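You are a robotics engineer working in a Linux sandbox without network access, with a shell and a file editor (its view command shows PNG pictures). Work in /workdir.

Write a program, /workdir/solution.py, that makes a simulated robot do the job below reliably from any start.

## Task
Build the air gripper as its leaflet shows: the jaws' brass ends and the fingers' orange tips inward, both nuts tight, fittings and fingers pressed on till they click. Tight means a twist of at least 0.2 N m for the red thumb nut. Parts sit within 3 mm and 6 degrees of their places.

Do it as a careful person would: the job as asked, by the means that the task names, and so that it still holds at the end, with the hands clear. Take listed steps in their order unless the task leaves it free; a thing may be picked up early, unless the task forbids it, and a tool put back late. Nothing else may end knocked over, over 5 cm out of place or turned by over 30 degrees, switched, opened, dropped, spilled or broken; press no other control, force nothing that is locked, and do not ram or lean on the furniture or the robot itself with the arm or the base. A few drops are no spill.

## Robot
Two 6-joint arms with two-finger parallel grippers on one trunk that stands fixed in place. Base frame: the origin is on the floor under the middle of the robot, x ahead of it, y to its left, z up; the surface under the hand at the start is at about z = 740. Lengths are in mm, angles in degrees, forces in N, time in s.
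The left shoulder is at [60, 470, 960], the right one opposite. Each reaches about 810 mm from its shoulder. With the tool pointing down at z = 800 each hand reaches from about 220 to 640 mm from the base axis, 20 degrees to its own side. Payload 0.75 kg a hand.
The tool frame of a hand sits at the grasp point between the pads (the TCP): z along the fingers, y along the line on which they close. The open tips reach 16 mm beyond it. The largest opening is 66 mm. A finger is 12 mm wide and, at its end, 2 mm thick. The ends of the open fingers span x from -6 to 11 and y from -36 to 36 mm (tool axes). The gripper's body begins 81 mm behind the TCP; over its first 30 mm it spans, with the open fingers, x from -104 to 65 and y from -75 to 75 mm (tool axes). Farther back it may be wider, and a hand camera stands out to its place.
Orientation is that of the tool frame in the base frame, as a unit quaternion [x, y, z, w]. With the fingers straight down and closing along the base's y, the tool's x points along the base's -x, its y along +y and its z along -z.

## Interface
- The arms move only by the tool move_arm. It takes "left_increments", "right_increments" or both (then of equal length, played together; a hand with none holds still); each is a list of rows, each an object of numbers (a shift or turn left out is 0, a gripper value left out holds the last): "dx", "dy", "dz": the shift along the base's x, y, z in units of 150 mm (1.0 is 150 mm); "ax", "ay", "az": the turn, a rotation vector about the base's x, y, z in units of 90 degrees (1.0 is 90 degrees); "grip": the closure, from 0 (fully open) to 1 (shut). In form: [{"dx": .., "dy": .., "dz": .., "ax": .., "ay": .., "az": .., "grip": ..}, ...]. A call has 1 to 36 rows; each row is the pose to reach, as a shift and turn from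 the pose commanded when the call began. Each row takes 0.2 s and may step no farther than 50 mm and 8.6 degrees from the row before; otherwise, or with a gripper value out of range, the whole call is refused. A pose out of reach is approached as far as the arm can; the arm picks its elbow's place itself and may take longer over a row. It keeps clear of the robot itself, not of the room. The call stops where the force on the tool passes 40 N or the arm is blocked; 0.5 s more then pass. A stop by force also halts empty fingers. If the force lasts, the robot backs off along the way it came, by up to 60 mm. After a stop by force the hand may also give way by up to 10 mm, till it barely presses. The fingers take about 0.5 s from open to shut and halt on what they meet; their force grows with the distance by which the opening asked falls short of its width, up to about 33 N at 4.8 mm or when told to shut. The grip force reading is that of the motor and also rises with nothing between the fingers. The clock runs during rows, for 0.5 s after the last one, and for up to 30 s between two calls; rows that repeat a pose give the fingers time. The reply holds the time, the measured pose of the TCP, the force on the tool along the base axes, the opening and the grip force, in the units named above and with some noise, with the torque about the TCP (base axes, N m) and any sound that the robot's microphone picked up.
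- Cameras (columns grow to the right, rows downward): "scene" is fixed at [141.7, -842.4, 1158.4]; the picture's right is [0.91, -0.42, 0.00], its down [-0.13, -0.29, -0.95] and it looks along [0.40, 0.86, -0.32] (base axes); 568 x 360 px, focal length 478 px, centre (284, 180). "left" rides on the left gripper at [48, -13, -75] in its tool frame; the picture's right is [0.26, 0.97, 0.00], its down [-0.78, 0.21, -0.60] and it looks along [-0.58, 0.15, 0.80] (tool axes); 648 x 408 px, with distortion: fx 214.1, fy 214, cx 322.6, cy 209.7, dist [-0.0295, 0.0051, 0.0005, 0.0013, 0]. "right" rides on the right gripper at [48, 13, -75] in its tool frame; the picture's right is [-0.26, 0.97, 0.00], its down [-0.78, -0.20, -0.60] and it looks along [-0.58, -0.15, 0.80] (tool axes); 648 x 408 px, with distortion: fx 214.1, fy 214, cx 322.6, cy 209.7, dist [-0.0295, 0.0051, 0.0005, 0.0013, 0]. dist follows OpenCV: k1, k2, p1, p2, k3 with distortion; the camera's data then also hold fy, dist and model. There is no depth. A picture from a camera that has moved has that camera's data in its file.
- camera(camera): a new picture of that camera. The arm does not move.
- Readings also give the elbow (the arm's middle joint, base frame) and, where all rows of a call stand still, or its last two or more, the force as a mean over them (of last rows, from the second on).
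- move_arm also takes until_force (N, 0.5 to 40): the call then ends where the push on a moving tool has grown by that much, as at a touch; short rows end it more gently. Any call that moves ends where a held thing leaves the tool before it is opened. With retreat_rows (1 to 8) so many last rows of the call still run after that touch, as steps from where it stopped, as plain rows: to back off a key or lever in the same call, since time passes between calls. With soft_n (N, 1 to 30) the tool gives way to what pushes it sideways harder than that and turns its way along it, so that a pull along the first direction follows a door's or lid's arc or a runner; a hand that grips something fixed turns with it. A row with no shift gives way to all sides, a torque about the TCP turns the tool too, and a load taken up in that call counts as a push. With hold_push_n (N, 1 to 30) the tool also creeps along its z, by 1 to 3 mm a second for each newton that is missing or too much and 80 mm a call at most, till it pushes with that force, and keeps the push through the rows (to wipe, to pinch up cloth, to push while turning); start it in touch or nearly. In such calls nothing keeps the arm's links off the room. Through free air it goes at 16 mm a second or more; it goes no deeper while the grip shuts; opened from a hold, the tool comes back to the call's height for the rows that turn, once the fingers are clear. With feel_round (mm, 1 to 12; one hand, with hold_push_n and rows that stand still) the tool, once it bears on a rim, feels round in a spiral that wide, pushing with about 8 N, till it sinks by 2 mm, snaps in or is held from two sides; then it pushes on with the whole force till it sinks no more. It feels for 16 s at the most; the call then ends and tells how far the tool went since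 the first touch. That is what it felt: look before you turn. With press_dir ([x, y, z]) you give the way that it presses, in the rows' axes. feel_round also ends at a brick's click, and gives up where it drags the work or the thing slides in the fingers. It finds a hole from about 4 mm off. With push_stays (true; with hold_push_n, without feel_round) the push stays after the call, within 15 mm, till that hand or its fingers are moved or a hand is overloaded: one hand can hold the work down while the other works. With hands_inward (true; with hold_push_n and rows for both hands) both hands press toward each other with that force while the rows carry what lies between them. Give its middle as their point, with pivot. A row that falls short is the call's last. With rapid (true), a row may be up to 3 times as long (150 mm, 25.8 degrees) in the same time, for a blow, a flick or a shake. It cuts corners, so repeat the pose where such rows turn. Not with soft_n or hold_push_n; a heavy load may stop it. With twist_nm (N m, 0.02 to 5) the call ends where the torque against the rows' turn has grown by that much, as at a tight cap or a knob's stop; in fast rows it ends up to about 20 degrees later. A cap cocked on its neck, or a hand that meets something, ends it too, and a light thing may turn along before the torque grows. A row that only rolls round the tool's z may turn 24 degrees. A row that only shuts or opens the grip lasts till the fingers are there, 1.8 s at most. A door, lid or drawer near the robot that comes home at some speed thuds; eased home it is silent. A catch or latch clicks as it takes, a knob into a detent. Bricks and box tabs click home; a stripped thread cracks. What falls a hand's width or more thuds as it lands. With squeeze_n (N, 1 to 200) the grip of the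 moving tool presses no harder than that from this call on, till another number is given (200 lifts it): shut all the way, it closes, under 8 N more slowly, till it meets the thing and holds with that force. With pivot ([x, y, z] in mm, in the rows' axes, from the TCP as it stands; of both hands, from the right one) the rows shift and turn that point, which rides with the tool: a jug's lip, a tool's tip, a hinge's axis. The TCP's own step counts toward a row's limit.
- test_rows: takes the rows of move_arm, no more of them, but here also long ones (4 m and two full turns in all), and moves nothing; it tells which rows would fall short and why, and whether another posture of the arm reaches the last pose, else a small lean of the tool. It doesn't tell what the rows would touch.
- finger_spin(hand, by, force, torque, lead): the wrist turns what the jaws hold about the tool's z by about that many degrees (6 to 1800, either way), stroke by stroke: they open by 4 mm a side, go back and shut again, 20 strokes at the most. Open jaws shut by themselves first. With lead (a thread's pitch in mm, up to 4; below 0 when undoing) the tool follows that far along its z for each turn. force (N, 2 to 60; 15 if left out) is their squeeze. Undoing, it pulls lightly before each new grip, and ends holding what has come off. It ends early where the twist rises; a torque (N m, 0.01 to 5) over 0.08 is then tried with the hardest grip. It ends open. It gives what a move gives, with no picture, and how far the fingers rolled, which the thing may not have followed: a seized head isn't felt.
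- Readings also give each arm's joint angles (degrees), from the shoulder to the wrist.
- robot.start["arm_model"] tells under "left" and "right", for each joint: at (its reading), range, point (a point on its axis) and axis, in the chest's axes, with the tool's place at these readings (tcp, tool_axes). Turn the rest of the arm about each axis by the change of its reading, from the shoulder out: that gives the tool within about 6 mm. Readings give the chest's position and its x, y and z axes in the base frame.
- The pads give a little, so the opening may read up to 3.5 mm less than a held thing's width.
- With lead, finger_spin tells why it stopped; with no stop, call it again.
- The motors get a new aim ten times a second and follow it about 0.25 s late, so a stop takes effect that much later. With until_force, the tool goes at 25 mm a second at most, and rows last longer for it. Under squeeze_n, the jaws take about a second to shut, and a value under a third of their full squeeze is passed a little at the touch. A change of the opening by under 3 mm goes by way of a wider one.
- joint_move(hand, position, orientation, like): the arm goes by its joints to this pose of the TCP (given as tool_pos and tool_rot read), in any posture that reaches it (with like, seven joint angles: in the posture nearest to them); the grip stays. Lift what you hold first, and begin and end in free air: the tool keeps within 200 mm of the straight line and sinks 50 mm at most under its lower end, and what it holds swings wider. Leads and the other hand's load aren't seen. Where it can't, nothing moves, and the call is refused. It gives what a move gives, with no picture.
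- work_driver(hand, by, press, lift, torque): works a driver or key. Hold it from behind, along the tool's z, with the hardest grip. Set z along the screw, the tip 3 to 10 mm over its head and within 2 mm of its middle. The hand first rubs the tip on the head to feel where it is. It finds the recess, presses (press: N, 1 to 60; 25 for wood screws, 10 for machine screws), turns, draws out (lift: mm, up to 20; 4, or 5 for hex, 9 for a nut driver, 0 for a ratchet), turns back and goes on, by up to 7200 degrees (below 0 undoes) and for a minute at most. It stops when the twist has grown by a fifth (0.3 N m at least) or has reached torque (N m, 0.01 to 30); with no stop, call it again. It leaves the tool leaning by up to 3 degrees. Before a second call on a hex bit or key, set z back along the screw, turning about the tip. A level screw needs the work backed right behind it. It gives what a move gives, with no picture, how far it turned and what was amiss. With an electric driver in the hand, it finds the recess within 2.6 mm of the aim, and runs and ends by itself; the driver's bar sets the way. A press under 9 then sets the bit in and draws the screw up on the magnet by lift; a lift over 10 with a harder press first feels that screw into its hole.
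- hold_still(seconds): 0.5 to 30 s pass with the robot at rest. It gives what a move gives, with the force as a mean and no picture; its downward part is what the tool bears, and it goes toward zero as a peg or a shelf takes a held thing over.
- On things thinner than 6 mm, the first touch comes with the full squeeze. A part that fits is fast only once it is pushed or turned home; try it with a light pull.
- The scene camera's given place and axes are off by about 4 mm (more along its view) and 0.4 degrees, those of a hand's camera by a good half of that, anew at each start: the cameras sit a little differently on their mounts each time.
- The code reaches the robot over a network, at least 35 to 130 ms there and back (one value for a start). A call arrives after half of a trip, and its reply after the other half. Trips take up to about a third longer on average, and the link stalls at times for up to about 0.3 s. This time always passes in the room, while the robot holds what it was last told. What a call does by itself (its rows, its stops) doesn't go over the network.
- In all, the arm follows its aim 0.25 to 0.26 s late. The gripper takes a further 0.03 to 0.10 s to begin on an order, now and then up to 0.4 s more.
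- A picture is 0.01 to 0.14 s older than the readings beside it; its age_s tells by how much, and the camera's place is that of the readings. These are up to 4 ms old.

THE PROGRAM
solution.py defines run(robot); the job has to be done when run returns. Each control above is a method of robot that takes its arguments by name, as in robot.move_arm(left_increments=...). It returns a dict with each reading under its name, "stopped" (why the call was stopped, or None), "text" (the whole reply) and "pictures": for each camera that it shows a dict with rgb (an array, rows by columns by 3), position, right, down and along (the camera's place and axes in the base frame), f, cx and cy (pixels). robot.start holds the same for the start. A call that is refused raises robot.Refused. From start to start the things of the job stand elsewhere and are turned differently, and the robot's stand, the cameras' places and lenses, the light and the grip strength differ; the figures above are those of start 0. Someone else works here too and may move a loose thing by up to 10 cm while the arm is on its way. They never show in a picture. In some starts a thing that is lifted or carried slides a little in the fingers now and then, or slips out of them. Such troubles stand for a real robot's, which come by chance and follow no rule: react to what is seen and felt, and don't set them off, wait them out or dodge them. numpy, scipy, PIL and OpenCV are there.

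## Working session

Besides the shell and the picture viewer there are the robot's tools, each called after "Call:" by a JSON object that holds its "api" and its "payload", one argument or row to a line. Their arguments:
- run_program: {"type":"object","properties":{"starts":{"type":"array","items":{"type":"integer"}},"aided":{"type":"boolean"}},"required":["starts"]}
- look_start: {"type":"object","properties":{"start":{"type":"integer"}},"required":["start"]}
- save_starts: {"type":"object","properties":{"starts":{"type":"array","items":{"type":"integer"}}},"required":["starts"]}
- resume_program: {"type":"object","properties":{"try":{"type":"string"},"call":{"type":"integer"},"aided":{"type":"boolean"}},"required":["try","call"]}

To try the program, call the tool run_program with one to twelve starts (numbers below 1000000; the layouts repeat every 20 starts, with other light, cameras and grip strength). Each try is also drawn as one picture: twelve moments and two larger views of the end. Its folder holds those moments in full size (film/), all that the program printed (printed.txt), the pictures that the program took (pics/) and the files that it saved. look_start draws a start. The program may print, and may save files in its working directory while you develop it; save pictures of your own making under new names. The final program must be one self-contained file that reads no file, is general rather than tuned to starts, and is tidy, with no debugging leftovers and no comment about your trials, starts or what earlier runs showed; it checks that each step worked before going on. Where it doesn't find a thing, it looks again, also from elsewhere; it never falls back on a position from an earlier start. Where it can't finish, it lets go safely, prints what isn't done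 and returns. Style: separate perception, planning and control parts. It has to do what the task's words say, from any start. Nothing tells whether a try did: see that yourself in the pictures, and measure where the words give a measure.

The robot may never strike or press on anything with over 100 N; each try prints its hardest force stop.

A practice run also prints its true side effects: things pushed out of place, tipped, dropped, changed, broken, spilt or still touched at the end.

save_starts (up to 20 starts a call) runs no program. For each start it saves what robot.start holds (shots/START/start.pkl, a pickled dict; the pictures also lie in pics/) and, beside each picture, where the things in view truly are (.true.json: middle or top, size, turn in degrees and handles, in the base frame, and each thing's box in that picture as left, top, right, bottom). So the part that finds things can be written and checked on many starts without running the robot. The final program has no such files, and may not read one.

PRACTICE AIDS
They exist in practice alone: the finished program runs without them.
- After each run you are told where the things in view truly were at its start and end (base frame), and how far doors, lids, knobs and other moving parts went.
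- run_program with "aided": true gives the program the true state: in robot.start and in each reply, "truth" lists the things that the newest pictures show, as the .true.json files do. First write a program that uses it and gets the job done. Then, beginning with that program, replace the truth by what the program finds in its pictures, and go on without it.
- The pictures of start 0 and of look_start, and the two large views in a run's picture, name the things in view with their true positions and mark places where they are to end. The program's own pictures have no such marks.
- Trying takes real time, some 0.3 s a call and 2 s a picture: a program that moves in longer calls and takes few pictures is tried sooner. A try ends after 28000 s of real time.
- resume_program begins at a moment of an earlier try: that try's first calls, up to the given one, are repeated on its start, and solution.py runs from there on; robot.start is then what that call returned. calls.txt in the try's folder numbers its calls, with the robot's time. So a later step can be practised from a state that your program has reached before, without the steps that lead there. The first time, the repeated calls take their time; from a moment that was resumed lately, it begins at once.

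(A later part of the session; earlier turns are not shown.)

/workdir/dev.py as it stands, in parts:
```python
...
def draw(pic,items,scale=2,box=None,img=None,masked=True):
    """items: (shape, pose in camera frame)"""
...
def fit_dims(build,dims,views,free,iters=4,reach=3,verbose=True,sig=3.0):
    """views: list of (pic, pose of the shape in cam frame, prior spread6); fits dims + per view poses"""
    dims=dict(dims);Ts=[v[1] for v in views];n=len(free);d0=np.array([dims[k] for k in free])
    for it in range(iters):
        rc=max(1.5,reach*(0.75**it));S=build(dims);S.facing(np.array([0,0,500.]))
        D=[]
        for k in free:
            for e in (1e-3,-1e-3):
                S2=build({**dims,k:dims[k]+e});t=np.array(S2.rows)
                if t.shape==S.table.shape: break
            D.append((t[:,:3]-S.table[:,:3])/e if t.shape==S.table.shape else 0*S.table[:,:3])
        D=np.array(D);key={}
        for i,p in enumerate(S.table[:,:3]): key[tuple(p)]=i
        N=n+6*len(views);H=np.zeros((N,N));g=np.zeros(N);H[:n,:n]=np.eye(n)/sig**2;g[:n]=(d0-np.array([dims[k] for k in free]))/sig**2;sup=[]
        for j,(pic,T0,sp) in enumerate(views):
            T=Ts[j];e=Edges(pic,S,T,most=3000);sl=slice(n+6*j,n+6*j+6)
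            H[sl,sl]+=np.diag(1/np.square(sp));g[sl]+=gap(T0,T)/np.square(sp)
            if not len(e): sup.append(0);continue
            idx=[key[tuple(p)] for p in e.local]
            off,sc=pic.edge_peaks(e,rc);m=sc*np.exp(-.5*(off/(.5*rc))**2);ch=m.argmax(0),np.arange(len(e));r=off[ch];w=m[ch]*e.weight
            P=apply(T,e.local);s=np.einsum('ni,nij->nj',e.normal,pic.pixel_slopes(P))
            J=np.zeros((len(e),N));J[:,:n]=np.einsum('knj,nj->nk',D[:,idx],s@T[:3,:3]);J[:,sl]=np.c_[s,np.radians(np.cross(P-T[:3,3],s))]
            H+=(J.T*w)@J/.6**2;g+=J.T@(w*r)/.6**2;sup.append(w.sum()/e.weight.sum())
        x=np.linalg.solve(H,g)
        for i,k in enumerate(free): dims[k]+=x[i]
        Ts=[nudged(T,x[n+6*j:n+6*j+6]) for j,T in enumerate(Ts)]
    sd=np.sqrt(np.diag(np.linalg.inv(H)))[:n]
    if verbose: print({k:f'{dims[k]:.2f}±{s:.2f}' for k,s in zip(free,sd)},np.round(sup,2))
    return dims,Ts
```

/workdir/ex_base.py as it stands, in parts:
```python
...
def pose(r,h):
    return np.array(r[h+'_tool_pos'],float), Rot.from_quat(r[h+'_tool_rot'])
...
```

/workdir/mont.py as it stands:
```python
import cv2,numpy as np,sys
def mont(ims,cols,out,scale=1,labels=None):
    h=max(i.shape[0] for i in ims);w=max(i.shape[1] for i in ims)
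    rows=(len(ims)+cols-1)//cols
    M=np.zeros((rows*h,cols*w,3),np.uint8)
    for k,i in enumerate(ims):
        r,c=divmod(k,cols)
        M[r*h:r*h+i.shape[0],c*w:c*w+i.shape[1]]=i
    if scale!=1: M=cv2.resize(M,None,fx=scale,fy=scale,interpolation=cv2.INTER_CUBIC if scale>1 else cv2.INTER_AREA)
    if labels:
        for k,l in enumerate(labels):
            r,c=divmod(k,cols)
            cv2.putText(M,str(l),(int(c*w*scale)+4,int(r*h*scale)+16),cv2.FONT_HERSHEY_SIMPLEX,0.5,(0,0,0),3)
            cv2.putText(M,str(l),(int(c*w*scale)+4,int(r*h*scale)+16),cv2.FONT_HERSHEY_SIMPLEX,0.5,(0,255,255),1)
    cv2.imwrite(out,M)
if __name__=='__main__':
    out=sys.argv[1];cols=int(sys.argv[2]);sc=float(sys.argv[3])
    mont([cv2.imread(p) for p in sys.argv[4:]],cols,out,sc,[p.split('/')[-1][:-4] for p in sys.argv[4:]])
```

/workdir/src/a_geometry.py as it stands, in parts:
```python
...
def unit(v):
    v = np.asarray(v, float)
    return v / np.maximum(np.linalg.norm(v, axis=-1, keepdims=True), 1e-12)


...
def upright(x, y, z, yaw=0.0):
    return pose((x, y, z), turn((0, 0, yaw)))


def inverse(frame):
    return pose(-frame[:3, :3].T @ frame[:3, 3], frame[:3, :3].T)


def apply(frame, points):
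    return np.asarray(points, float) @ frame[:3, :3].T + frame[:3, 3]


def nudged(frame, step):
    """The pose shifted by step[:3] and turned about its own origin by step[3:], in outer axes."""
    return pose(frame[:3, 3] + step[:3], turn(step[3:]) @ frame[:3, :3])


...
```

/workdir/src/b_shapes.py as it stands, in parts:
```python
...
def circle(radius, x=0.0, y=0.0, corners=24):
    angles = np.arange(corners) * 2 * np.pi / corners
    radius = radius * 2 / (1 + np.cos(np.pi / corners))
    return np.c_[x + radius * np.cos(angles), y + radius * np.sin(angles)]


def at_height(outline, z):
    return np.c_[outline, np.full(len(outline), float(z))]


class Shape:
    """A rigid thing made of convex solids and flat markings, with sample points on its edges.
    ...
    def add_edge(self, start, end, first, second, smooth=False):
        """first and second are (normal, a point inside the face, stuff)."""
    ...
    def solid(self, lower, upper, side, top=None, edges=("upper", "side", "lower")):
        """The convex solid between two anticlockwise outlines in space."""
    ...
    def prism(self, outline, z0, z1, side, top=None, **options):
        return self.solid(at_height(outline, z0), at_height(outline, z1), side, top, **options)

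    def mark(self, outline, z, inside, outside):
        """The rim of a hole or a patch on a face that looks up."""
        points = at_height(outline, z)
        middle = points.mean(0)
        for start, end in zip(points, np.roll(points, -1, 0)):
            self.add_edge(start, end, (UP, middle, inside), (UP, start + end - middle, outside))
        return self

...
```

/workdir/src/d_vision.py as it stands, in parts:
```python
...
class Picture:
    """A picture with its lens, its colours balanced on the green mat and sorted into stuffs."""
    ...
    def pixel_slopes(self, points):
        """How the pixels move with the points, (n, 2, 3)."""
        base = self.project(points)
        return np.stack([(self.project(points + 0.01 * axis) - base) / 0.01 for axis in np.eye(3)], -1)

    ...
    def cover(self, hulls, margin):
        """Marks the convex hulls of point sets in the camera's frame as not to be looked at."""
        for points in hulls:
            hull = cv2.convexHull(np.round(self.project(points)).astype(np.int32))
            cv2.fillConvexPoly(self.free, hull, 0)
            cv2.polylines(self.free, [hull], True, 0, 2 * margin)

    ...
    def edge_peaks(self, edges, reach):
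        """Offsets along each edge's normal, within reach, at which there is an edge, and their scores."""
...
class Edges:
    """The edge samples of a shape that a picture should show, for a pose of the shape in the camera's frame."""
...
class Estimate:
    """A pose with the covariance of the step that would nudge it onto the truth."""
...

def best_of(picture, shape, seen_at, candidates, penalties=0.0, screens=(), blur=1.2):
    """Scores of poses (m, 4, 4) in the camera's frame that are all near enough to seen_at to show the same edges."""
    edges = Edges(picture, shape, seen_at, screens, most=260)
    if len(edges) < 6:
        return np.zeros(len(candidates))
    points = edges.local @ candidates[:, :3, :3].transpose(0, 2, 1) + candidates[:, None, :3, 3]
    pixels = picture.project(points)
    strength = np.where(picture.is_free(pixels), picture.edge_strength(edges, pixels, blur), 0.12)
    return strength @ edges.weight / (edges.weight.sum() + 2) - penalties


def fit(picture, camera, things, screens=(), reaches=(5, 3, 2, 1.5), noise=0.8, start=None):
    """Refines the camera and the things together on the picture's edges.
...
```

Call:
{"api": "run_program", "payload": {
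  "starts": [1,2,3,4,5,6,7,8,9,10]
}}

```text
start 1: the program ran to its end; ended at 27 s after 33 calls; force stops 0; side effects: none; picture: runs/004_start1/film.png
truly, at the start (base frame, mm): gripper piston middle [487.0, 112.0, 773.0], turned 88.0 degrees; jaw guide middle [395.0, -315.0, 748.0], turned -56.0 degrees; blue cover plate middle [535.0, -372.0, 754.0], turned -84.0 degrees; sliding jaw middle [624.0, -133.0, 755.0], turned 93.0 degrees; yellow sensor middle [369.0, 171.0, 766.0], turned 88.0 degrees; sliding jaw middle [604.0, -301.0, 755.0], turned -66.0 degrees; yellow sensor middle [429.0, 169.0, 766.0], turned 88.0 degrees; gripper finger middle [677.0, -223.0, 766.0], turned -88.0 degrees; air fitting middle [367.0, 116.0, 761.0], turned 88.0 degrees; red thumb nut middle [366.0, 61.0, 769.0], turned 88.0 degrees; gripper finger middle [743.0, -336.0, 766.0], turned 94.0 degrees; air fitting middle [427.0, 114.0, 761.0], turned 88.0 degrees; red thumb nut middle [425.0, 59.0, 769.0], turned 88.0 degrees; kit board middle [427.0, 114.0, 752.0], turned -92.0 degrees; plate rest middle [535.0, -372.0, 746.0], turned -84.0 degrees
truly, at the end (base frame, mm): gripper piston middle [487.0, 112.0, 773.0], turned 88.0 degrees; jaw guide middle [395.0, -315.0, 748.0], turned -56.0 degrees; blue cover plate middle [535.0, -372.0, 754.0], turned -84.0 degrees; sliding jaw middle [624.0, -133.0, 755.0], turned 93.0 degrees; yellow sensor middle [369.0, 171.0, 766.0], turned 88.0 degrees; sliding jaw middle [604.0, -301.0, 755.0], turned -66.0 degrees; yellow sensor middle [429.0, 169.0, 766.0], turned 88.0 degrees; gripper finger middle [677.0, -223.0, 766.0], turned -88.0 degrees; air fitting middle [367.0, 116.0, 761.0], turned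 88.0 degrees; red thumb nut middle [366.0, 61.0, 769.0], turned 88.0 degrees; gripper finger middle [743.0, -336.0, 766.0], turned 94.0 degrees; air fitting middle [427.0, 114.0, 761.0], turned 88.0 degrees; red thumb nut middle [425.0, 59.0, 769.0], turned 88.0 degrees; kit board middle [427.0, 114.0, 752.0], turned -92.0 degrees; plate rest middle [535.0, -372.0, 746.0], turned -84.0 degrees
48.20786809921265

start 2: the program ran to its end; ended at 28 s after 33 calls; force stops 0; side effects: none; picture: runs/004_start2/film.png
truly, at the start (base frame, mm): gripper piston middle [487.0, 100.0, 773.0], turned 123.0 degrees; jaw guide middle [377.0, -335.0, 748.0], turned -122.0 degrees; blue cover plate middle [524.0, -309.0, 754.0], turned -85.0 degrees; sliding jaw middle [656.0, -170.0, 755.0], turned 105.0 degrees; yellow sensor middle [357.0, 80.0, 766.0], turned 123.0 degrees; sliding jaw middle [600.0, -382.0, 755.0], turned -123.0 degrees; yellow sensor middle [407.0, 113.0, 766.0], turned 123.0 degrees; gripper finger middle [602.0, -258.0, 766.0], turned -104.0 degrees; air fitting middle [387.0, 34.0, 761.0], turned 123.0 degrees; red thumb nut middle [417.0, -12.0, 769.0], turned 123.0 degrees; gripper finger middle [554.0, -412.0, 766.0], turned 99.0 degrees; air fitting middle [437.0, 67.0, 761.0], turned 123.0 degrees; red thumb nut middle [467.0, 21.0, 769.0], turned 123.0 degrees; kit board middle [437.0, 67.0, 752.0], turned -57.0 degrees; plate rest middle [524.0, -309.0, 746.0], turned -85.0 degrees
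truly, at the end (base frame, mm): gripper piston middle [487.0, 100.0, 773.0], turned 123.0 degrees; jaw guide middle [377.0, -335.0, 748.0], turned -122.0 degrees; blue cover plate middle [524.0, -309.0, 754.0], turned -85.0 degrees; sliding jaw middle [656.0, -170.0, 755.0], turned 105.0 degrees; yellow sensor middle [357.0, 80.0, 766.0], turned 123.0 degrees; sliding jaw middle [600.0, -382.0, 755.0], turned -123.0 degrees; yellow sensor middle [407.0, 113.0, 766.0], turned 123.0 degrees; gripper finger middle [602.0, -258.0, 766.0], turned -104.0 degrees; air fitting middle [387.0, 34.0, 761.0], turned 123.0 degrees; red thumb nut middle [417.0, -12.0, 769.0], turned 123.0 degrees; gripper finger middle [554.0, -412.0, 766.0], turned 99.0 degrees; air fitting middle [437.0, 67.0, 761.0], turned 123.0 degrees; red thumb nut middle [467.0, 21.0, 769.0], turned 123.0 degrees; kit board middle [437.0, 67.0, 752.0], turned -57.0 degrees; plate rest middle [524.0, -309.0, 746.0], turned -85.0 degrees
47.8991334438324

start 3: the program ran to its end; ended at 28 s after 33 calls; force stops 0; side effects: none; picture: runs/004_start3/film.png
truly, at the start (base frame, mm): gripper piston middle [476.0, 114.0, 773.0], turned 86.0 degrees; jaw guide middle [378.0, -220.0, 748.0], turned -76.0 degrees; blue cover plate middle [538.0, -309.0, 754.0], turned -72.0 degrees; sliding jaw middle [673.0, -152.0, 755.0], turned 119.0 degrees; yellow sensor middle [361.0, 178.0, 766.0], turned 86.0 degrees; sliding jaw middle [609.0, -236.0, 755.0], turned -76.0 degrees; yellow sensor middle [421.0, 174.0, 766.0], turned 86.0 degrees; gripper finger middle [659.0, -252.0, 766.0], turned -96.0 degrees; air fitting middle [356.0, 123.0, 761.0], turned 86.0 degrees; red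 thumb nut middle [352.0, 69.0, 769.0], turned 86.0 degrees; gripper finger middle [677.0, -332.0, 766.0], turned 92.0 degrees; air fitting middle [416.0, 119.0, 761.0], turned 86.0 degrees; red thumb nut middle [412.0, 64.0, 769.0], turned 86.0 degrees; kit board middle [416.0, 119.0, 752.0], turned -94.0 degrees; plate rest middle [538.0, -309.0, 746.0], turned -72.0 degrees
truly, at the end (base frame, mm): gripper piston middle [476.0, 114.0, 773.0], turned 86.0 degrees; jaw guide middle [378.0, -220.0, 748.0], turned -76.0 degrees; blue cover plate middle [538.0, -309.0, 754.0], turned -72.0 degrees; sliding jaw middle [673.0, -152.0, 755.0], turned 119.0 degrees; yellow sensor middle [361.0, 178.0, 766.0], turned 86.0 degrees; sliding jaw middle [609.0, -236.0, 755.0], turned -76.0 degrees; yellow sensor middle [421.0, 174.0, 766.0], turned 86.0 degrees; gripper finger middle [659.0, -252.0, 766.0], turned -96.0 degrees; air fitting middle [356.0, 123.0, 761.0], turned 86.0 degrees; red thumb nut middle [352.0, 69.0, 769.0], turned 86.0 degrees; gripper finger middle [677.0, -332.0, 766.0], turned 92.0 degrees; air fitting middle [416.0, 119.0, 761.0], turned 86.0 degrees; red thumb nut middle [412.0, 64.0, 769.0], turned 86.0 degrees; kit board middle [416.0, 119.0, 752.0], turned -94.0 degrees; plate rest middle [538.0, -309.0, 746.0], turned -72.0 degrees
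46.57980179786682

start 4: the program ran to its end; ended at 30 s after 33 calls; force stops 0; side effects: none; picture: runs/004_start4/film.png
truly, at the start (base frame, mm): gripper piston middle [453.0, 67.0, 773.0], turned 128.0 degrees; jaw guide middle [348.0, -252.0, 748.0], turned -66.0 degrees; blue cover plate middle [543.0, -308.0, 754.0], turned -99.0 degrees; sliding jaw middle [613.0, -234.0, 755.0], turned 91.0 degrees; yellow sensor middle [324.0, 36.0, 766.0], turned 128.0 degrees; sliding jaw middle [619.0, -288.0, 755.0], turned -112.0 degrees; yellow sensor middle [372.0, 73.0, 766.0], turned 128.0 degrees; gripper finger middle [666.0, -157.0, 766.0], turned -105.0 degrees; air fitting middle [358.0, -7.0, 761.0], turned 128.0 degrees; red thumb nut middle [392.0, -50.0, 769.0], turned 128.0 degrees; gripper finger middle [619.0, -392.0, 766.0], turned 117.0 degrees; air fitting middle [406.0, 30.0, 761.0], turned 128.0 degrees; red thumb nut middle [439.0, -13.0, 769.0], turned 128.0 degrees; kit board middle [406.0, 30.0, 752.0], turned -52.0 degrees; steel shaft middle [480.0, -659.0, 760.0], turned -90.0 degrees; steel shaft middle [480.0, -627.0, 760.0], turned -90.0 degrees
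truly, at the end (base frame, mm): gripper piston middle [453.0, 67.0, 773.0], turned 128.0 degrees; jaw guide middle [348.0, -252.0, 748.0], turned -66.0 degrees; blue cover plate middle [543.0, -308.0, 754.0], turned -99.0 degrees; sliding jaw middle [613.0, -234.0, 755.0], turned 91.0 degrees; yellow sensor middle [324.0, 36.0, 766.0], turned 128.0 degrees; yellow sensor middle [372.0, 73.0, 766.0], turned 128.0 degrees; gripper finger middle [666.0, -157.0, 766.0], turned -105.0 degrees; air fitting middle [358.0, -7.0, 761.0], turned 128.0 degrees; red thumb nut middle [392.0, -50.0, 769.0], turned 128.0 degrees; gripper finger middle [619.0, -392.0, 766.0], turned 117.0 degrees; air fitting middle [406.0, 30.0, 761.0], turned 128.0 degrees; red thumb nut middle [439.0, -13.0, 769.0], turned 128.0 degrees; kit board middle [406.0, 30.0, 752.0], turned -52.0 degrees; plate rest middle [543.0, -308.0, 746.0], turned -99.0 degrees
48.01860427856445

start 5: the program ran to its end; ended at 30 s after 33 calls; force stops 0; side effects: none; picture: runs/004_start5/film.png
truly, at the start (base frame, mm): gripper piston middle [584.0, 118.0, 773.0], turned 70.0 degrees; jaw guide middle [349.0, -275.0, 748.0], turned -110.0 degrees; blue cover plate middle [462.0, -316.0, 754.0], turned -90.0 degrees; sliding jaw middle [586.0, -297.0, 755.0], turned 96.0 degrees; yellow sensor middle [491.0, 211.0, 766.0], turned 70.0 degrees; sliding jaw middle [608.0, -372.0, 755.0], turned -122.0 degrees; yellow sensor middle [547.0, 190.0, 766.0], turned 70.0 degrees; gripper finger middle [649.0, -207.0, 766.0], turned -97.0 degrees; air fitting middle [472.0, 160.0, 761.0], turned 70.0 degrees; red thumb nut middle [453.0, 108.0, 769.0], turned 70.0 degrees; gripper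 finger middle [674.0, -288.0, 766.0], turned 74.0 degrees; air fitting middle [528.0, 139.0, 761.0], turned 70.0 degrees; red thumb nut middle [509.0, 87.0, 769.0], turned 70.0 degrees; kit board middle [528.0, 139.0, 752.0], turned -110.0 degrees; plate rest middle [462.0, -316.0, 746.0], turned -90.0 degrees
truly, at the end (base frame, mm): gripper piston middle [584.0, 118.0, 773.0], turned 70.0 degrees; jaw guide middle [349.0, -275.0, 748.0], turned -110.0 degrees; blue cover plate middle [462.0, -316.0, 754.0], turned -90.0 degrees; sliding jaw middle [586.0, -297.0, 755.0], turned 96.0 degrees; yellow sensor middle [491.0, 211.0, 766.0], turned 70.0 degrees; sliding jaw middle [608.0, -372.0, 755.0], turned -122.0 degrees; yellow sensor middle [547.0, 190.0, 766.0], turned 70.0 degrees; gripper finger middle [649.0, -207.0, 766.0], turned -97.0 degrees; air fitting middle [472.0, 160.0, 761.0], turned 70.0 degrees; red thumb nut middle [453.0, 108.0, 769.0], turned 70.0 degrees; gripper finger middle [674.0, -288.0, 766.0], turned 74.0 degrees; air fitting middle [528.0, 139.0, 761.0], turned 70.0 degrees; red thumb nut middle [509.0, 87.0, 769.0], turned 70.0 degrees; plate rest middle [462.0, -316.0, 746.0], turned -90.0 degrees; kit board middle [528.0, 139.0, 752.0], turned -110.0 degrees
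47.04674983024597

start 6: the program ran to its end; ended at 29 s after 33 calls; force stops 0; side effects: none; picture: runs/004_start6/film.png
truly, at the start (base frame, mm): gripper piston middle [478.0, 134.0, 773.0], turned 118.0 degrees; jaw guide middle [445.0, -294.0, 748.0], turned -80.0 degrees; blue cover plate middle [547.0, -340.0, 754.0], turned -114.0 degrees; sliding jaw middle [670.0, -209.0, 755.0], turned 111.0 degrees; yellow sensor middle [346.0, 127.0, 766.0], turned 118.0 degrees; sliding jaw middle [632.0, -264.0, 755.0], turned -100.0 degrees; yellow sensor middle [399.0, 155.0, 766.0], turned 118.0 degrees; gripper finger middle [678.0, -274.0, 766.0], turned -87.0 degrees; air fitting middle [372.0, 78.0, 761.0], turned 118.0 degrees; red thumb nut middle [397.0, 30.0, 769.0], turned 118.0 degrees; gripper finger middle [650.0, -361.0, 766.0], turned 92.0 degrees; air fitting middle [425.0, 106.0, 761.0], turned 118.0 degrees; red thumb nut middle [450.0, 58.0, 769.0], turned 118.0 degrees; steel shaft middle [480.0, -659.0, 760.0], turned -90.0 degrees; steel shaft middle [480.0, -627.0, 760.0], turned -90.0 degrees; steel shaft middle [480.0, -595.0, 760.0], turned -90.0 degrees
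truly, at the end (base frame, mm): gripper piston middle [478.0, 134.0, 773.0], turned 118.0 degrees; jaw guide middle [445.0, -294.0, 748.0], turned -80.0 degrees; blue cover plate middle [547.0, -340.0, 754.0], turned -114.0 degrees; sliding jaw middle [670.0, -209.0, 755.0], turned 111.0 degrees; yellow sensor middle [346.0, 127.0, 766.0], turned 118.0 degrees; sliding jaw middle [632.0, -264.0, 755.0], turned -100.0 degrees; yellow sensor middle [399.0, 155.0, 766.0], turned 118.0 degrees; gripper finger middle [678.0, -274.0, 766.0], turned -87.0 degrees; air fitting middle [372.0, 78.0, 761.0], turned 118.0 degrees; red thumb nut middle [397.0, 30.0, 769.0], turned 118.0 degrees; gripper finger middle [650.0, -361.0, 766.0], turned 92.0 degrees; air fitting middle [425.0, 106.0, 761.0], turned 118.0 degrees; red thumb nut middle [450.0, 58.0, 769.0], turned 118.0 degrees; kit board middle [425.0, 106.0, 752.0], turned -62.0 degrees; plate rest middle [547.0, -340.0, 746.0], turned -114.0 degrees
49.82278299331665

start 7: the program ran to its end; ended at 27 s after 33 calls; force stops 0; side effects: none; picture: runs/004_start7/film.png
truly, at the start (base frame, mm): gripper piston middle [507.0, 141.0, 773.0], turned 111.0 degrees; jaw guide middle [383.0, -273.0, 748.0], turned -85.0 degrees; blue cover plate middle [508.0, -317.0, 754.0], turned -65.0 degrees; sliding jaw middle [619.0, -198.0, 755.0], turned 82.0 degrees; yellow sensor middle [375.0, 150.0, 766.0], turned 111.0 degrees; sliding jaw middle [657.0, -204.0, 755.0], turned -121.0 degrees; yellow sensor middle [431.0, 171.0, 766.0], turned 111.0 degrees; gripper finger middle [654.0, -150.0, 766.0], turned -77.0 degrees; air fitting middle [394.0, 99.0, 761.0], turned 111.0 degrees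; red thumb nut middle [414.0, 47.0, 769.0], turned 111.0 degrees; gripper finger middle [683.0, -259.0, 766.0], turned 84.0 degrees; air fitting middle [451.0, 120.0, 761.0], turned 111.0 degrees; red thumb nut middle [470.0, 69.0, 769.0], turned 111.0 degrees; kit board middle [451.0, 120.0, 752.0], turned -69.0 degrees; plate rest middle [508.0, -317.0, 746.0], turned -65.0 degrees
truly, at the end (base frame, mm): gripper piston middle [507.0, 141.0, 773.0], turned 111.0 degrees; jaw guide middle [383.0, -273.0, 748.0], turned -85.0 degrees; blue cover plate middle [508.0, -317.0, 754.0], turned -65.0 degrees; sliding jaw middle [619.0, -198.0, 755.0], turned 82.0 degrees; yellow sensor middle [375.0, 150.0, 766.0], turned 111.0 degrees; sliding jaw middle [657.0, -204.0, 755.0], turned -121.0 degrees; yellow sensor middle [431.0, 171.0, 766.0], turned 111.0 degrees; gripper finger middle [654.0, -150.0, 766.0], turned -77.0 degrees; air fitting middle [394.0, 99.0, 761.0], turned 111.0 degrees; red thumb nut middle [414.0, 47.0, 769.0], turned 111.0 degrees; gripper finger middle [683.0, -259.0, 766.0], turned 84.0 degrees; air fitting middle [451.0, 120.0, 761.0], turned 111.0 degrees; red thumb nut middle [470.0, 69.0, 769.0], turned 111.0 degrees; kit board middle [451.0, 120.0, 752.0], turned -69.0 degrees
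44.69725060462952

start 8: the program ran to its end; ended at 28 s after 33 calls; force stops 0; side effects: none; picture: runs/004_start8/film.png
truly, at the start (base frame, mm): gripper piston middle [452.0, 74.0, 773.0], turned 75.0 degrees; jaw guide middle [358.0, -314.0, 748.0], turned -99.0 degrees; blue cover plate middle [462.0, -309.0, 754.0], turned -108.0 degrees; sliding jaw middle [576.0, -330.0, 755.0], turned 129.0 degrees; yellow sensor middle [351.0, 159.0, 766.0], turned 75.0 degrees; sliding jaw middle [541.0, -278.0, 755.0], turned -85.0 degrees; yellow sensor middle [409.0, 143.0, 766.0], turned 75.0 degrees; gripper finger middle [591.0, -271.0, 766.0], turned -127.0 degrees; air fitting middle [336.0, 106.0, 761.0], turned 75.0 degrees; red thumb nut middle [322.0, 53.0, 769.0], turned 75.0 degrees; gripper finger middle [686.0, -332.0, 766.0], turned 89.0 degrees; air fitting middle [394.0, 90.0, 761.0], turned 75.0 degrees; red thumb nut middle [380.0, 37.0, 769.0], turned 75.0 degrees; kit board middle [394.0, 90.0, 752.0], turned -105.0 degrees; plate rest middle [462.0, -309.0, 746.0], turned -108.0 degrees; steel shaft middle [480.0, -531.0, 760.0], turned -90.0 degrees
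truly, at the end (base frame, mm): gripper piston middle [452.0, 74.0, 773.0], turned 75.0 degrees; jaw guide middle [358.0, -314.0, 748.0], turned -99.0 degrees; blue cover plate middle [462.0, -309.0, 754.0], turned -108.0 degrees; sliding jaw middle [576.0, -330.0, 755.0], turned 129.0 degrees; yellow sensor middle [351.0, 159.0, 766.0], turned 75.0 degrees; sliding jaw middle [541.0, -278.0, 755.0], turned -85.0 degrees; yellow sensor middle [409.0, 143.0, 766.0], turned 75.0 degrees; gripper finger middle [591.0, -271.0, 766.0], turned -127.0 degrees; air fitting middle [336.0, 106.0, 761.0], turned 75.0 degrees; red thumb nut middle [322.0, 53.0, 769.0], turned 75.0 degrees; gripper finger middle [686.0, -332.0, 766.0], turned 89.0 degrees; air fitting middle [394.0, 90.0, 761.0], turned 75.0 degrees; red thumb nut middle [380.0, 37.0, 769.0], turned 75.0 degrees; kit board middle [394.0, 90.0, 752.0], turned -105.0 degrees; plate rest middle [462.0, -309.0, 746.0], turned -108.0 degrees
46.29761981964111

start 9: the program ran to its end; ended at 29 s after 33 calls; force stops 0; side effects: none; picture: runs/004_start9/film.png
truly, at the start (base frame, mm): gripper piston middle [569.0, 101.0, 773.0], turned 83.0 degrees; jaw guide middle [367.0, -245.0, 748.0], turned -75.0 degrees; blue cover plate middle [508.0, -365.0, 754.0], turned -78.0 degrees; sliding jaw middle [683.0, -170.0, 755.0], turned 106.0 degrees; yellow sensor middle [457.0, 171.0, 766.0], turned 83.0 degrees; sliding jaw middle [590.0, -339.0, 755.0], turned -80.0 degrees; yellow sensor middle [516.0, 163.0, 766.0], turned 83.0 degrees; gripper finger middle [619.0, -131.0, 766.0], turned -79.0 degrees; air fitting middle [450.0, 116.0, 761.0], turned 83.0 degrees; red thumb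 nut middle [443.0, 62.0, 769.0], turned 83.0 degrees; gripper finger middle [571.0, -268.0, 766.0], turned 95.0 degrees; air fitting middle [509.0, 109.0, 761.0], turned 83.0 degrees; red thumb nut middle [503.0, 54.0, 769.0], turned 83.0 degrees; kit board middle [509.0, 109.0, 752.0], turned -97.0 degrees; plate rest middle [508.0, -365.0, 746.0], turned -78.0 degrees
truly, at the end (base frame, mm): gripper piston middle [569.0, 101.0, 773.0], turned 83.0 degrees; jaw guide middle [367.0, -245.0, 748.0], turned -75.0 degrees; blue cover plate middle [508.0, -365.0, 754.0], turned -78.0 degrees; sliding jaw middle [683.0, -170.0, 755.0], turned 106.0 degrees; yellow sensor middle [457.0, 171.0, 766.0], turned 83.0 degrees; sliding jaw middle [590.0, -339.0, 755.0], turned -80.0 degrees; yellow sensor middle [516.0, 163.0, 766.0], turned 83.0 degrees; gripper finger middle [619.0, -131.0, 766.0], turned -79.0 degrees; air fitting middle [450.0, 116.0, 761.0], turned 83.0 degrees; red thumb nut middle [443.0, 62.0, 769.0], turned 83.0 degrees; gripper finger middle [571.0, -268.0, 766.0], turned 95.0 degrees; air fitting middle [509.0, 109.0, 761.0], turned 83.0 degrees; red thumb nut middle [503.0, 54.0, 769.0], turned 83.0 degrees; kit board middle [509.0, 109.0, 752.0], turned -97.0 degrees; plate rest middle [508.0, -365.0, 746.0], turned -78.0 degrees
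50.59842872619629

start 10: the program ran to its end; ended at 30 s after 33 calls; force stops 0; side effects: none; picture: runs/004_start10/film.png
truly, at the start (base frame, mm): gripper piston middle [475.0, 65.0, 773.0], turned 89.0 degrees; jaw guide middle [402.0, -219.0, 748.0], turned -78.0 degrees; blue cover plate middle [524.0, -325.0, 754.0], turned -114.0 degrees; sliding jaw middle [609.0, -255.0, 755.0], turned 103.0 degrees; yellow sensor middle [356.0, 121.0, 766.0], turned 89.0 degrees; sliding jaw middle [604.0, -340.0, 755.0], turned -84.0 degrees; yellow sensor middle [416.0, 121.0, 766.0], turned 89.0 degrees; gripper finger middle [695.0, -224.0, 766.0], turned -91.0 degrees; air fitting middle [355.0, 66.0, 761.0], turned 89.0 degrees; red thumb nut middle [355.0, 11.0, 769.0], turned 89.0 degrees; gripper finger middle [656.0, -322.0, 766.0], turned 122.0 degrees; air fitting middle [415.0, 66.0, 761.0], turned 89.0 degrees; red thumb nut middle [415.0, 11.0, 769.0], turned 89.0 degrees; kit board middle [415.0, 66.0, 752.0], turned -91.0 degrees; plate rest middle [524.0, -325.0, 746.0], turned -114.0 degrees; steel shaft middle [480.0, -531.0, 760.0], turned -90.0 degrees
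truly, at the end (base frame, mm): gripper piston middle [475.0, 65.0, 773.0], turned 89.0 degrees; jaw guide middle [402.0, -219.0, 748.0], turned -78.0 degrees; blue cover plate middle [524.0, -325.0, 754.0], turned -114.0 degrees; sliding jaw middle [609.0, -255.0, 755.0], turned 103.0 degrees; yellow sensor middle [356.0, 121.0, 766.0], turned 89.0 degrees; sliding jaw middle [604.0, -340.0, 755.0], turned -84.0 degrees; yellow sensor middle [416.0, 121.0, 766.0], turned 89.0 degrees; gripper finger middle [695.0, -224.0, 766.0], turned -91.0 degrees; air fitting middle [355.0, 66.0, 761.0], turned 89.0 degrees; red thumb nut middle [355.0, 11.0, 769.0], turned 89.0 degrees; gripper finger middle [656.0, -322.0, 766.0], turned 122.0 degrees; air fitting middle [415.0, 66.0, 761.0], turned 89.0 degrees; red thumb nut middle [415.0, 11.0, 769.0], turned 89.0 degrees; kit board middle [415.0, 66.0, 752.0], turned -91.0 degrees; plate rest middle [524.0, -325.0, 746.0], turned -114.0 degrees
45.66358542442322
```

```bash
ls /workdir/runs
```

```text
002_start0
003_start0
004_start1
004_start10
004_start2
004_start3
004_start4
004_start5
004_start6
004_start7
004_start8
004_start9
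```

```bash
cd /workdir
cat > fing1.py <<'EOF'
from dev import *
MOUNT={'right':pose((47.7,12.8,-74.4),Rotation.from_matrix([[-.2548,-.7757,-.5774],[.967,-.2043,-.1523],[0,-.5972,.8021]]).as_matrix())}
MOUNT['left']=np.diag([1,-1,1,1.])@MOUNT['right']@np.diag([-1,1,1,1.])
views=[]
for s in range(1,11):
    for c in pickle.load(open(f'runs/004_start{s}/log.pkl','rb')):
        if c[0]=='cam' and c[2]=='fing': views.append((Picture(c[3]),c[1],c[4][c[1]+'_grip_width'],(s,c[1])))
print([v[2] for v in views[:8]])
d0={}
for t in 'pm': d0.update({t+k:v for k,v in dict(ax=7.3,az=13.5,ay=0.,bx=-2.5,bz=13,by=0,cx=-10,cy=0,ox=19,oy=22,a2x=7.3,a2y=0.8).items()})
def build(d,w):
    S=Shape()
    for s,t in ((1,'p'),(-1,'m')):
        g=lambda k:d[('p' if SYM else t)+k]
        f=lambda x,y,z:np.array([x,s*(y+w/2),z],float)
        A,A2,B,Cc,O=f(g('ax'),g('ay'),g('az')),f(g('a2x'),g('a2y'),g('az')),f(g('bx'),g('by'),g('bz')),f(g('cx'),g('cy'),-35),f(g('ox'),g('oy'),-40)
        mid=f(5,3,-15)
        def line(p,q,t0,t1,n,k):
            for i in range(k):
                u=t0+(t1-t0)*(i+.5)/k;c=p+u*(q-p);e=unit(q-p)
                S.add_edge(c-e,c+e,(n,mid,'black'),(-n,mid,'black'))
        line(A,B,.12,.88,np.array([0,-s,0.]),5);line(B,Cc,.04,1,np.array([0,-s,0.]),20);line(A2,O,.03,.6,unit([1,0,.2]),16)
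    return S
offs={v[3]:np.zeros(6) for v in views}
def camT(v): return nudged(MOUNT[v[1]],offs[v[3]])
SYM=True
for v in views:
    if v[2]<60: continue
    S=build(d0,v[2]);g=np.arange(-9,9.1,1)
    cand=np.array([inverse(nudged(MOUNT[v[1]],np.r_[MOUNT[v[1]][:3,:3]@[a,b,c],0,0,0])) for a in g for b in g for c in (-8,-6,-4,-2,0,2,4,6,8)])
    sc=best_of(v[0],S,inverse(MOUNT[v[1]]),cand,blur=2)
    offs[v[3]]=gap(inverse(cand[sc.argmax()]),MOUNT[v[1]])
keys=list(offs);d=dict(d0)
for SYM in (True,False):
  free=[k for k in d0 if k[0]=='p' or not SYM]
  if not SYM: d.update({'m'+k[1:]:d[k] for k in d if k[0]=='p'})
  for rc in (10,8,6,5,4,3,2,2,1.5,1.5)[0 if SYM else 4:]:
    n=len(free);N=n+6*len(keys);H=np.zeros((N,N));g=np.zeros(N);H[:n,:n]=np.eye(n)/25;sup=[]
    sp=np.array([2.,2.,2.,.25,.25,.25])
    for j,k in enumerate(keys):
        sl=slice(n+6*j,n+6*j+6);H[sl,sl]+=np.diag(1/sp**2);g[sl]-=offs[k]/sp**2
    cache={}
    for v in views:
        pic=v[0];S=build(d,v[2]);Tc=camT(v);T=inverse(Tc);e=Edges(pic,S,T);j=keys.index(v[3]);sl=slice(n+6*j,n+6*j+6)
        key={tuple(p):i for i,p in enumerate(S.table[:,:3])};idx=[key[tuple(p)] for p in e.local]
        if 'D' not in cache: cache['D']=np.array([(np.array(build({**d,k:d[k]+1e-4},v[2]).rows)[:,:3]-S.table[:,:3])/1e-4 for k in free])
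        D=cache['D']
        off,sc=pic.edge_peaks(e,rc);m=sc*np.exp(-.5*(off/(.5*rc))**2);ch=m.argmax(0),np.arange(len(e));r=off[ch];w=m[ch]*e.weight
        s=np.einsum('ni,nij->nj',e.normal,pic.pixel_slopes(apply(T,e.local)))@T[:3,:3]
        J=np.zeros((len(e),N));J[:,:n]=np.einsum('knj,nj->nk',D[:,idx],s);J[:,sl]=-np.c_[s,np.radians(np.cross(e.local-Tc[:3,3],s))]
        H+=(J.T*w)@J/.5**2;g+=J.T@(w*r)/.5**2;sup.append(w.sum()/e.weight.sum())
    x=np.linalg.solve(H,g)
    for i,k in enumerate(free): d[k]+=x[i]
    for j,k in enumerate(keys): offs[k]=offs[k]+x[n+6*j:n+6*j+6]
  print({k:round(float(d[k]),2) for k in free});print(np.round(np.reshape(sup,(-1,8)).mean(0),2))
  O=np.array([offs[k] for k in keys]);print(O[::2].mean(0),O[1::2].mean(0),O.std(0),np.abs(O).max(0))
pickle.dump(offs,open('offs.pkl','wb'))
mont([draw(v[0],[(build(d,v[2]),inverse(camT(v)))],1.6,(170,130,470,300)) for v in views[:8]],4,'v/a.png')
EOF
python3 fing1.py
```

```text
[65.8, 45.7, 25.8, 13.2, 66.2, 46.1, 26.2, 12.9]
{'pax': 7.19, 'paz': 16.92, 'pay': -0.01, 'pbx': -1.82, 'pbz': 16.74, 'pby': -0.08, 'pcx': -20.57, 'pcy': 5.17, 'pox': 19.38, 'poy': 26.93, 'pa2x': 7.9, 'pa2y': 1.97}
[0.68 0.68 0.65 0.65 0.67 0.67 0.63 0.57]
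[ 0.28  0.09 -0.07 -0.08  0.   -0.11] [-0.28  0.01  0.07  0.07 -0.    0.19] [1.5  1.22 2.58 0.14 0.12 0.19] [3.95 2.86 6.59 0.29 0.25 0.36]
{'pax': 7.19, 'paz': 16.8, 'pay': -0.06, 'pbx': -1.77, 'pbz': 16.68, 'pby': -0.11, 'pcx': -20.47, 'pcy': 5.14, 'pox': 19.37, 'poy': 26.97, 'pa2x': 8.02, 'pa2y': 1.78, 'max': 7.19, 'maz': 17.04, 'may': 0.04, 'mbx': -1.88, 'mbz': 16.8, 'mby': -0.05, 'mcx': -20.67, 'mcy': 5.2, 'mox': 19.37, 'moy': 26.91, 'ma2x': 7.79, 'ma2y': 2.15}
[0.68 0.68 0.65 0.64 0.67 0.66 0.63 0.58]
[ 0.28  0.04 -0.1  -0.08  0.01 -0.15] [-0.28 -0.04  0.1   0.07 -0.01  0.15] [1.49 1.22 2.58 0.14 0.12 0.2 ] [3.94 2.92 6.63 0.28 0.24 0.35]
```

View /workdir/v/a.png

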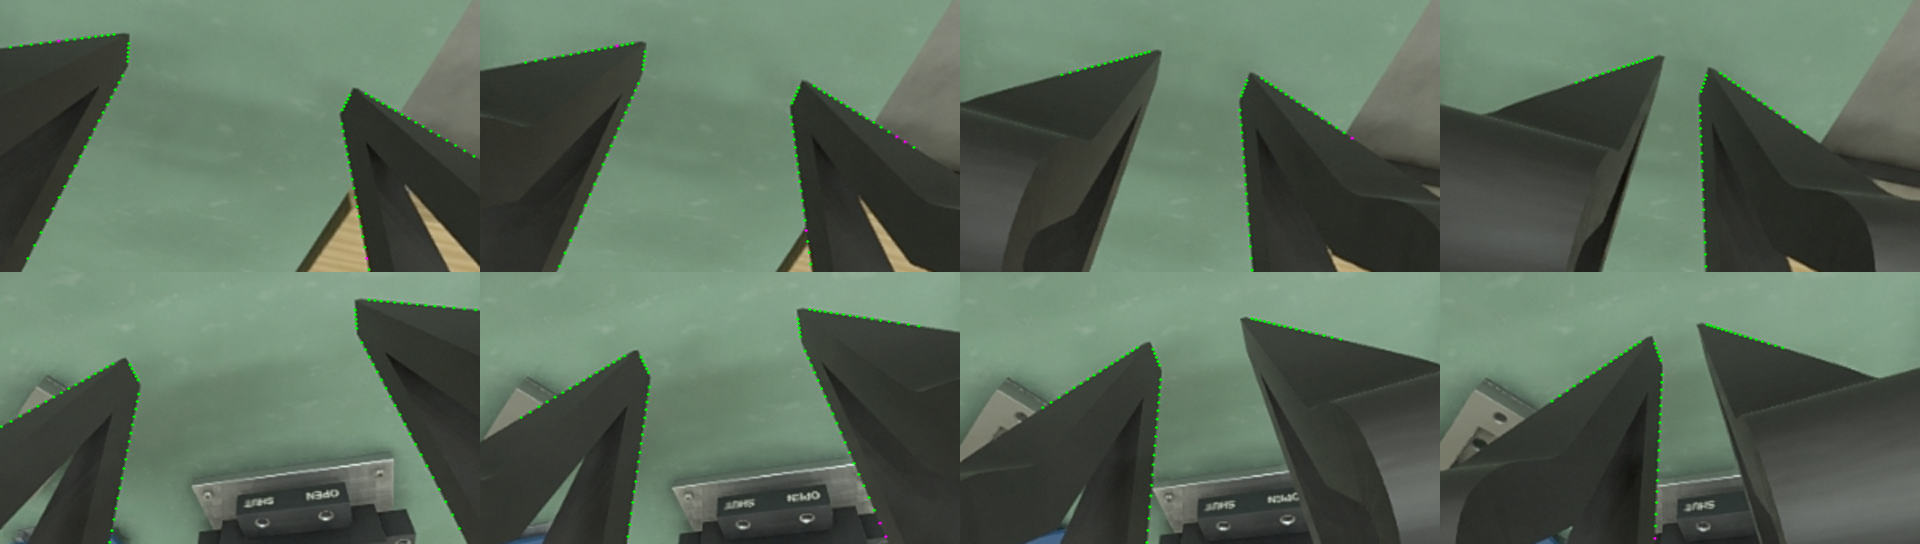

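```bash
cd /workdir; cat > src/c_models.py <<'EOF'


# ======================================================================================
# Perception: the robot's fingers and the things of the job
# ======================================================================================

OPEN_WIDTH = 66.0
TIP_Z = 16.0
PAD_X = 2.7
FINGER_BLADE = np.array([(7.9, 0, 16), (-1.8, 0, 16), (7.9, 2, 16), (-1.8, 2, 16), (-20.6, 5.2, -35.8),
                         (-20.6, 25, -35.8), (19.4, 27, -40.8), (20.5, 5, -43.5), (-20, 6, -64)])
FINGER_KNUCKLE = np.array([(x, y, z) for x, z in ((20, -41), (26, -46), (28.5, -53), (29, -67), (-20, -64))
                           for y in (5, 29)])


def both_fingers(points, width):
    """Points of one finger, given from its pad outward, on both fingers in the tool's frame."""
    return [(np.asarray(points, float) + (0, width / 2, 0)) * (1, side, 1) for side in (1, -1)]


def finger_outline(width):
    """The edges of the fingertips that stand out against the table."""
    shape = Shape()
    corners = [(7.2, 0, 16), (-1.8, 0, 16), (-20.6, 5.2, -35.8), (7.9, 2, 16), (19.4, 27, -40.8), (5, 6, -15)]
    for side, (front, back, heel, crest, knee, inside) in zip((1, -1), both_fingers(corners, width)):
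        inward = np.array([0.0, -side, 0.0])
        for start, end, first, last, normal in ((front, back, 0.1, 0.9, inward), (back, heel, 0.04, 1.0, inward),
                                                (crest, knee, 0.03, 0.6, unit((1, 0, 0.2)))):
            shape.add_edge(start + first * (end - start), start + last * (end - start),
                           (normal, inside, "black"), (-normal, inside, "black"))
    return shape
EOF
cat > src/e_search.py <<'EOF'


def search(picture, camera, shape, place, radius, yaws=(0,), screens=(), pixels_apart=1.6, pull=0.1):
    """The best pose of a shape among level shifts of the given one, within radius, and turns about the vertical."""
    view = inverse(camera)
    step = pixels_apart * max(apply(view, place[:3, 3])[2], 50) / picture.focal[0]
    line = np.arange(-np.floor(radius / step), radius / step + 1e-6) * step
    shifts = np.array([(x, y, 0) for x in line for y in line if x * x + y * y <= radius ** 2 + 1e-6])
    blockers = [(other, view @ at) for other, at in screens]
    best = (-np.inf, place)
    for yaw in yaws:
        turned = nudged(place, np.array([0, 0, 0, 0, 0, yaw]))
        places = np.repeat(turned[None], len(shifts), 0)
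        places[:, :3, 3] += shifts
        scores = best_of(picture, shape, view @ turned, view @ places, blockers, 0.75 * pixels_apart)
        scores = scores * (1 - pull * (shifts ** 2).sum(1) / radius ** 2)
        if scores.max() > best[0]:
            best = (scores.max(), places[scores.argmax()])
    return best
EOF
sed -i 's/def best_of(picture, shape, seen_at, candidates, penalties=0.0, screens=(), blur=1.2)/def best_of(picture, shape, seen_at, candidates, screens=(), blur=1.2)/; s/ \/ (edges.weight.sum() + 2) - penalties/ \/ (edges.weight.sum() + 2)/' src/d_vision.py
cat > dims1.py <<'EOF'
from dev import *
MOUNT={'right':pose((47.7,12.8,-74.4),Rotation.from_matrix([[-.2548,-.7757,-.5774],[.967,-.2043,-.1523],[0,-.5972,.8021]]).as_matrix())}
MOUNT['left']=np.diag([1,-1,1,1.])@MOUNT['right']@np.diag([-1,1,1,1.])
def calib(pic,h,w):
    S=finger_outline(w);g=np.arange(-8,8.1,1);M=MOUNT[h]
    cand=np.array([inverse(nudged(M,np.r_[M[:3,:3]@[a,b,c],0,0,0])) for a in g for b in g for c in np.arange(-9,9.1,1.5)])
    sc=best_of(pic,S,inverse(M),cand,blur=1.5)
    cam,f=fit(pic,Estimate(M,[2.5,2.5,2.5,.25,.25,.25]),[Estimate(np.eye(4),[1e-3]*6,S)],start=[inverse(cand[sc.argmax()]),np.eye(4)],noise=.5)
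    return cam.pose,f.support
def prep(c,mount):
    pic=Picture(c[3]);w=c[4][c[1]+'_grip_width'];V=inverse(mount)
    pic.cover([apply(V,p) for hull in (FINGER_BLADE,FINGER_KNUCKLE) for p in both_fingers(hull,w)],2)
    pic.tool=pic.told_pose@inverse(MOUNT[c[1]]);pic.cam=pic.tool@mount;pic.mount=mount;pic.read=c[4];pic.hand=c[1]
    return pic
def load3():
    L=pickle.load(open('runs/003_start0/log.pkl','rb'));C=[l for l in L if l[0]=='cam']
    m={'right':calib(Picture(C[9][3]),'right',66)[0],'left':calib(Picture(C[25][3]),'left',66)[0]}
    return [prep(c,m[c[1]]) for c in C]
def body(d):
    S=Shape();R=rectangle
    S.prism(R(-d['bx'],d['bx'],-d['by'],d['by']),0,d['bz'],'steel','bright')
    S.prism(R(-d['mx'],d['mx'],-d['my'],d['my']),d['m0'],d['mz'],'black')
    S.prism(R(-d['fx'],-d['mx'],-d['fy'],d['fy']),d['f0'],d['fz'],'black')
    S.prism(circle(25),d['bz'],d['m0'],'steel',edges=())
    for s in (1,-1):
        S.prism(R(-d['ex'],d['ex'],*sorted((s*d['my'],s*d['ey']))),d['e0'],d['ez'],'black')
        S.mark(circle(d['pr'],-d['px'],s*d['py']),d['fz'],'bright','black')
        S.mark(circle(d['sr'],0,s*d['sy']),d['ez'],'bright','black')
        S.prism(circle(d['tr'],0,s*d['ty']),d['mz'],d['t1'],'steel',edges=('side',))
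        S.solid(at_height(circle(d['tr'],0,s*d['ty']),d['t1']),at_height(circle(d['tr2'],0,s*d['ty']),d['tz']),'steel','bright',edges=('upper',))
    S.mark(circle(d['br']),d['mz'],'bright','black')
    return S
if __name__=='__main__':
    P=load3()
    d=dict(bx=60,by=85,bz=10,mx=23,my=66,m0=16,mz=58,fx=58,fy=45,f0=16,fz=43,ex=13,ey=95,e0=24,ez=46,pr=7,px=43,py=25,sr=7,sy=82,tr=4.5,ty=54,t1=88,tr2=3.3,tz=91,br=15)
    B=upright(526.5,-119.8,740,-0.2);V,E=pickle.load(open('ba0.pkl','rb'))
    views=[]
    for v,e in zip(V,E): views.append((P[v],inverse(nudged(P[v].told_pose,e))@B,np.array([5,5,5,3,3,3.])))
    free=[k for k in d if k not in('ty','t1')]
    d,Ts=fit_dims(body,d,views,free,iters=8,reach=8)
    pickle.dump((d,Ts),open('dims_body.pkl','wb'))
    mont([draw(v[0],[(body(d),T)],1.7,(120,0,500,290)) for v,T in zip(views[1:7],Ts[1:7])],3,'v/a.png')
EOF
python3 dims1.py
```

```text
{'bx': '59.61±0.06', 'by': '84.73±0.08', 'bz': '8.42±0.15', 'mx': '23.83±0.03', 'my': '65.87±0.06', 'm0': '20.63±0.23', 'mz': '56.40±0.17', 'fx': '55.64±0.06', 'fy': '43.84±0.05', 'f0': '18.26±0.25', 'fz': '40.59±0.18', 'ex': '10.88±0.04', 'ey': '91.77±0.09', 'e0': '21.16±0.22', 'ez': '44.47±0.16', 'pr': '5.85±0.03', 'px': '43.05±0.06', 'py': '25.06±0.04', 'sr': '5.81±0.03', 'sy': '82.08±0.08', 'tr': '3.85±0.03', 'tr2': '3.29±0.08', 'tz': '90.98±0.29', 'br': '14.92±0.03'} [0.58 0.56 0.56 0.64 0.53 0.51 0.59 0.62]
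```

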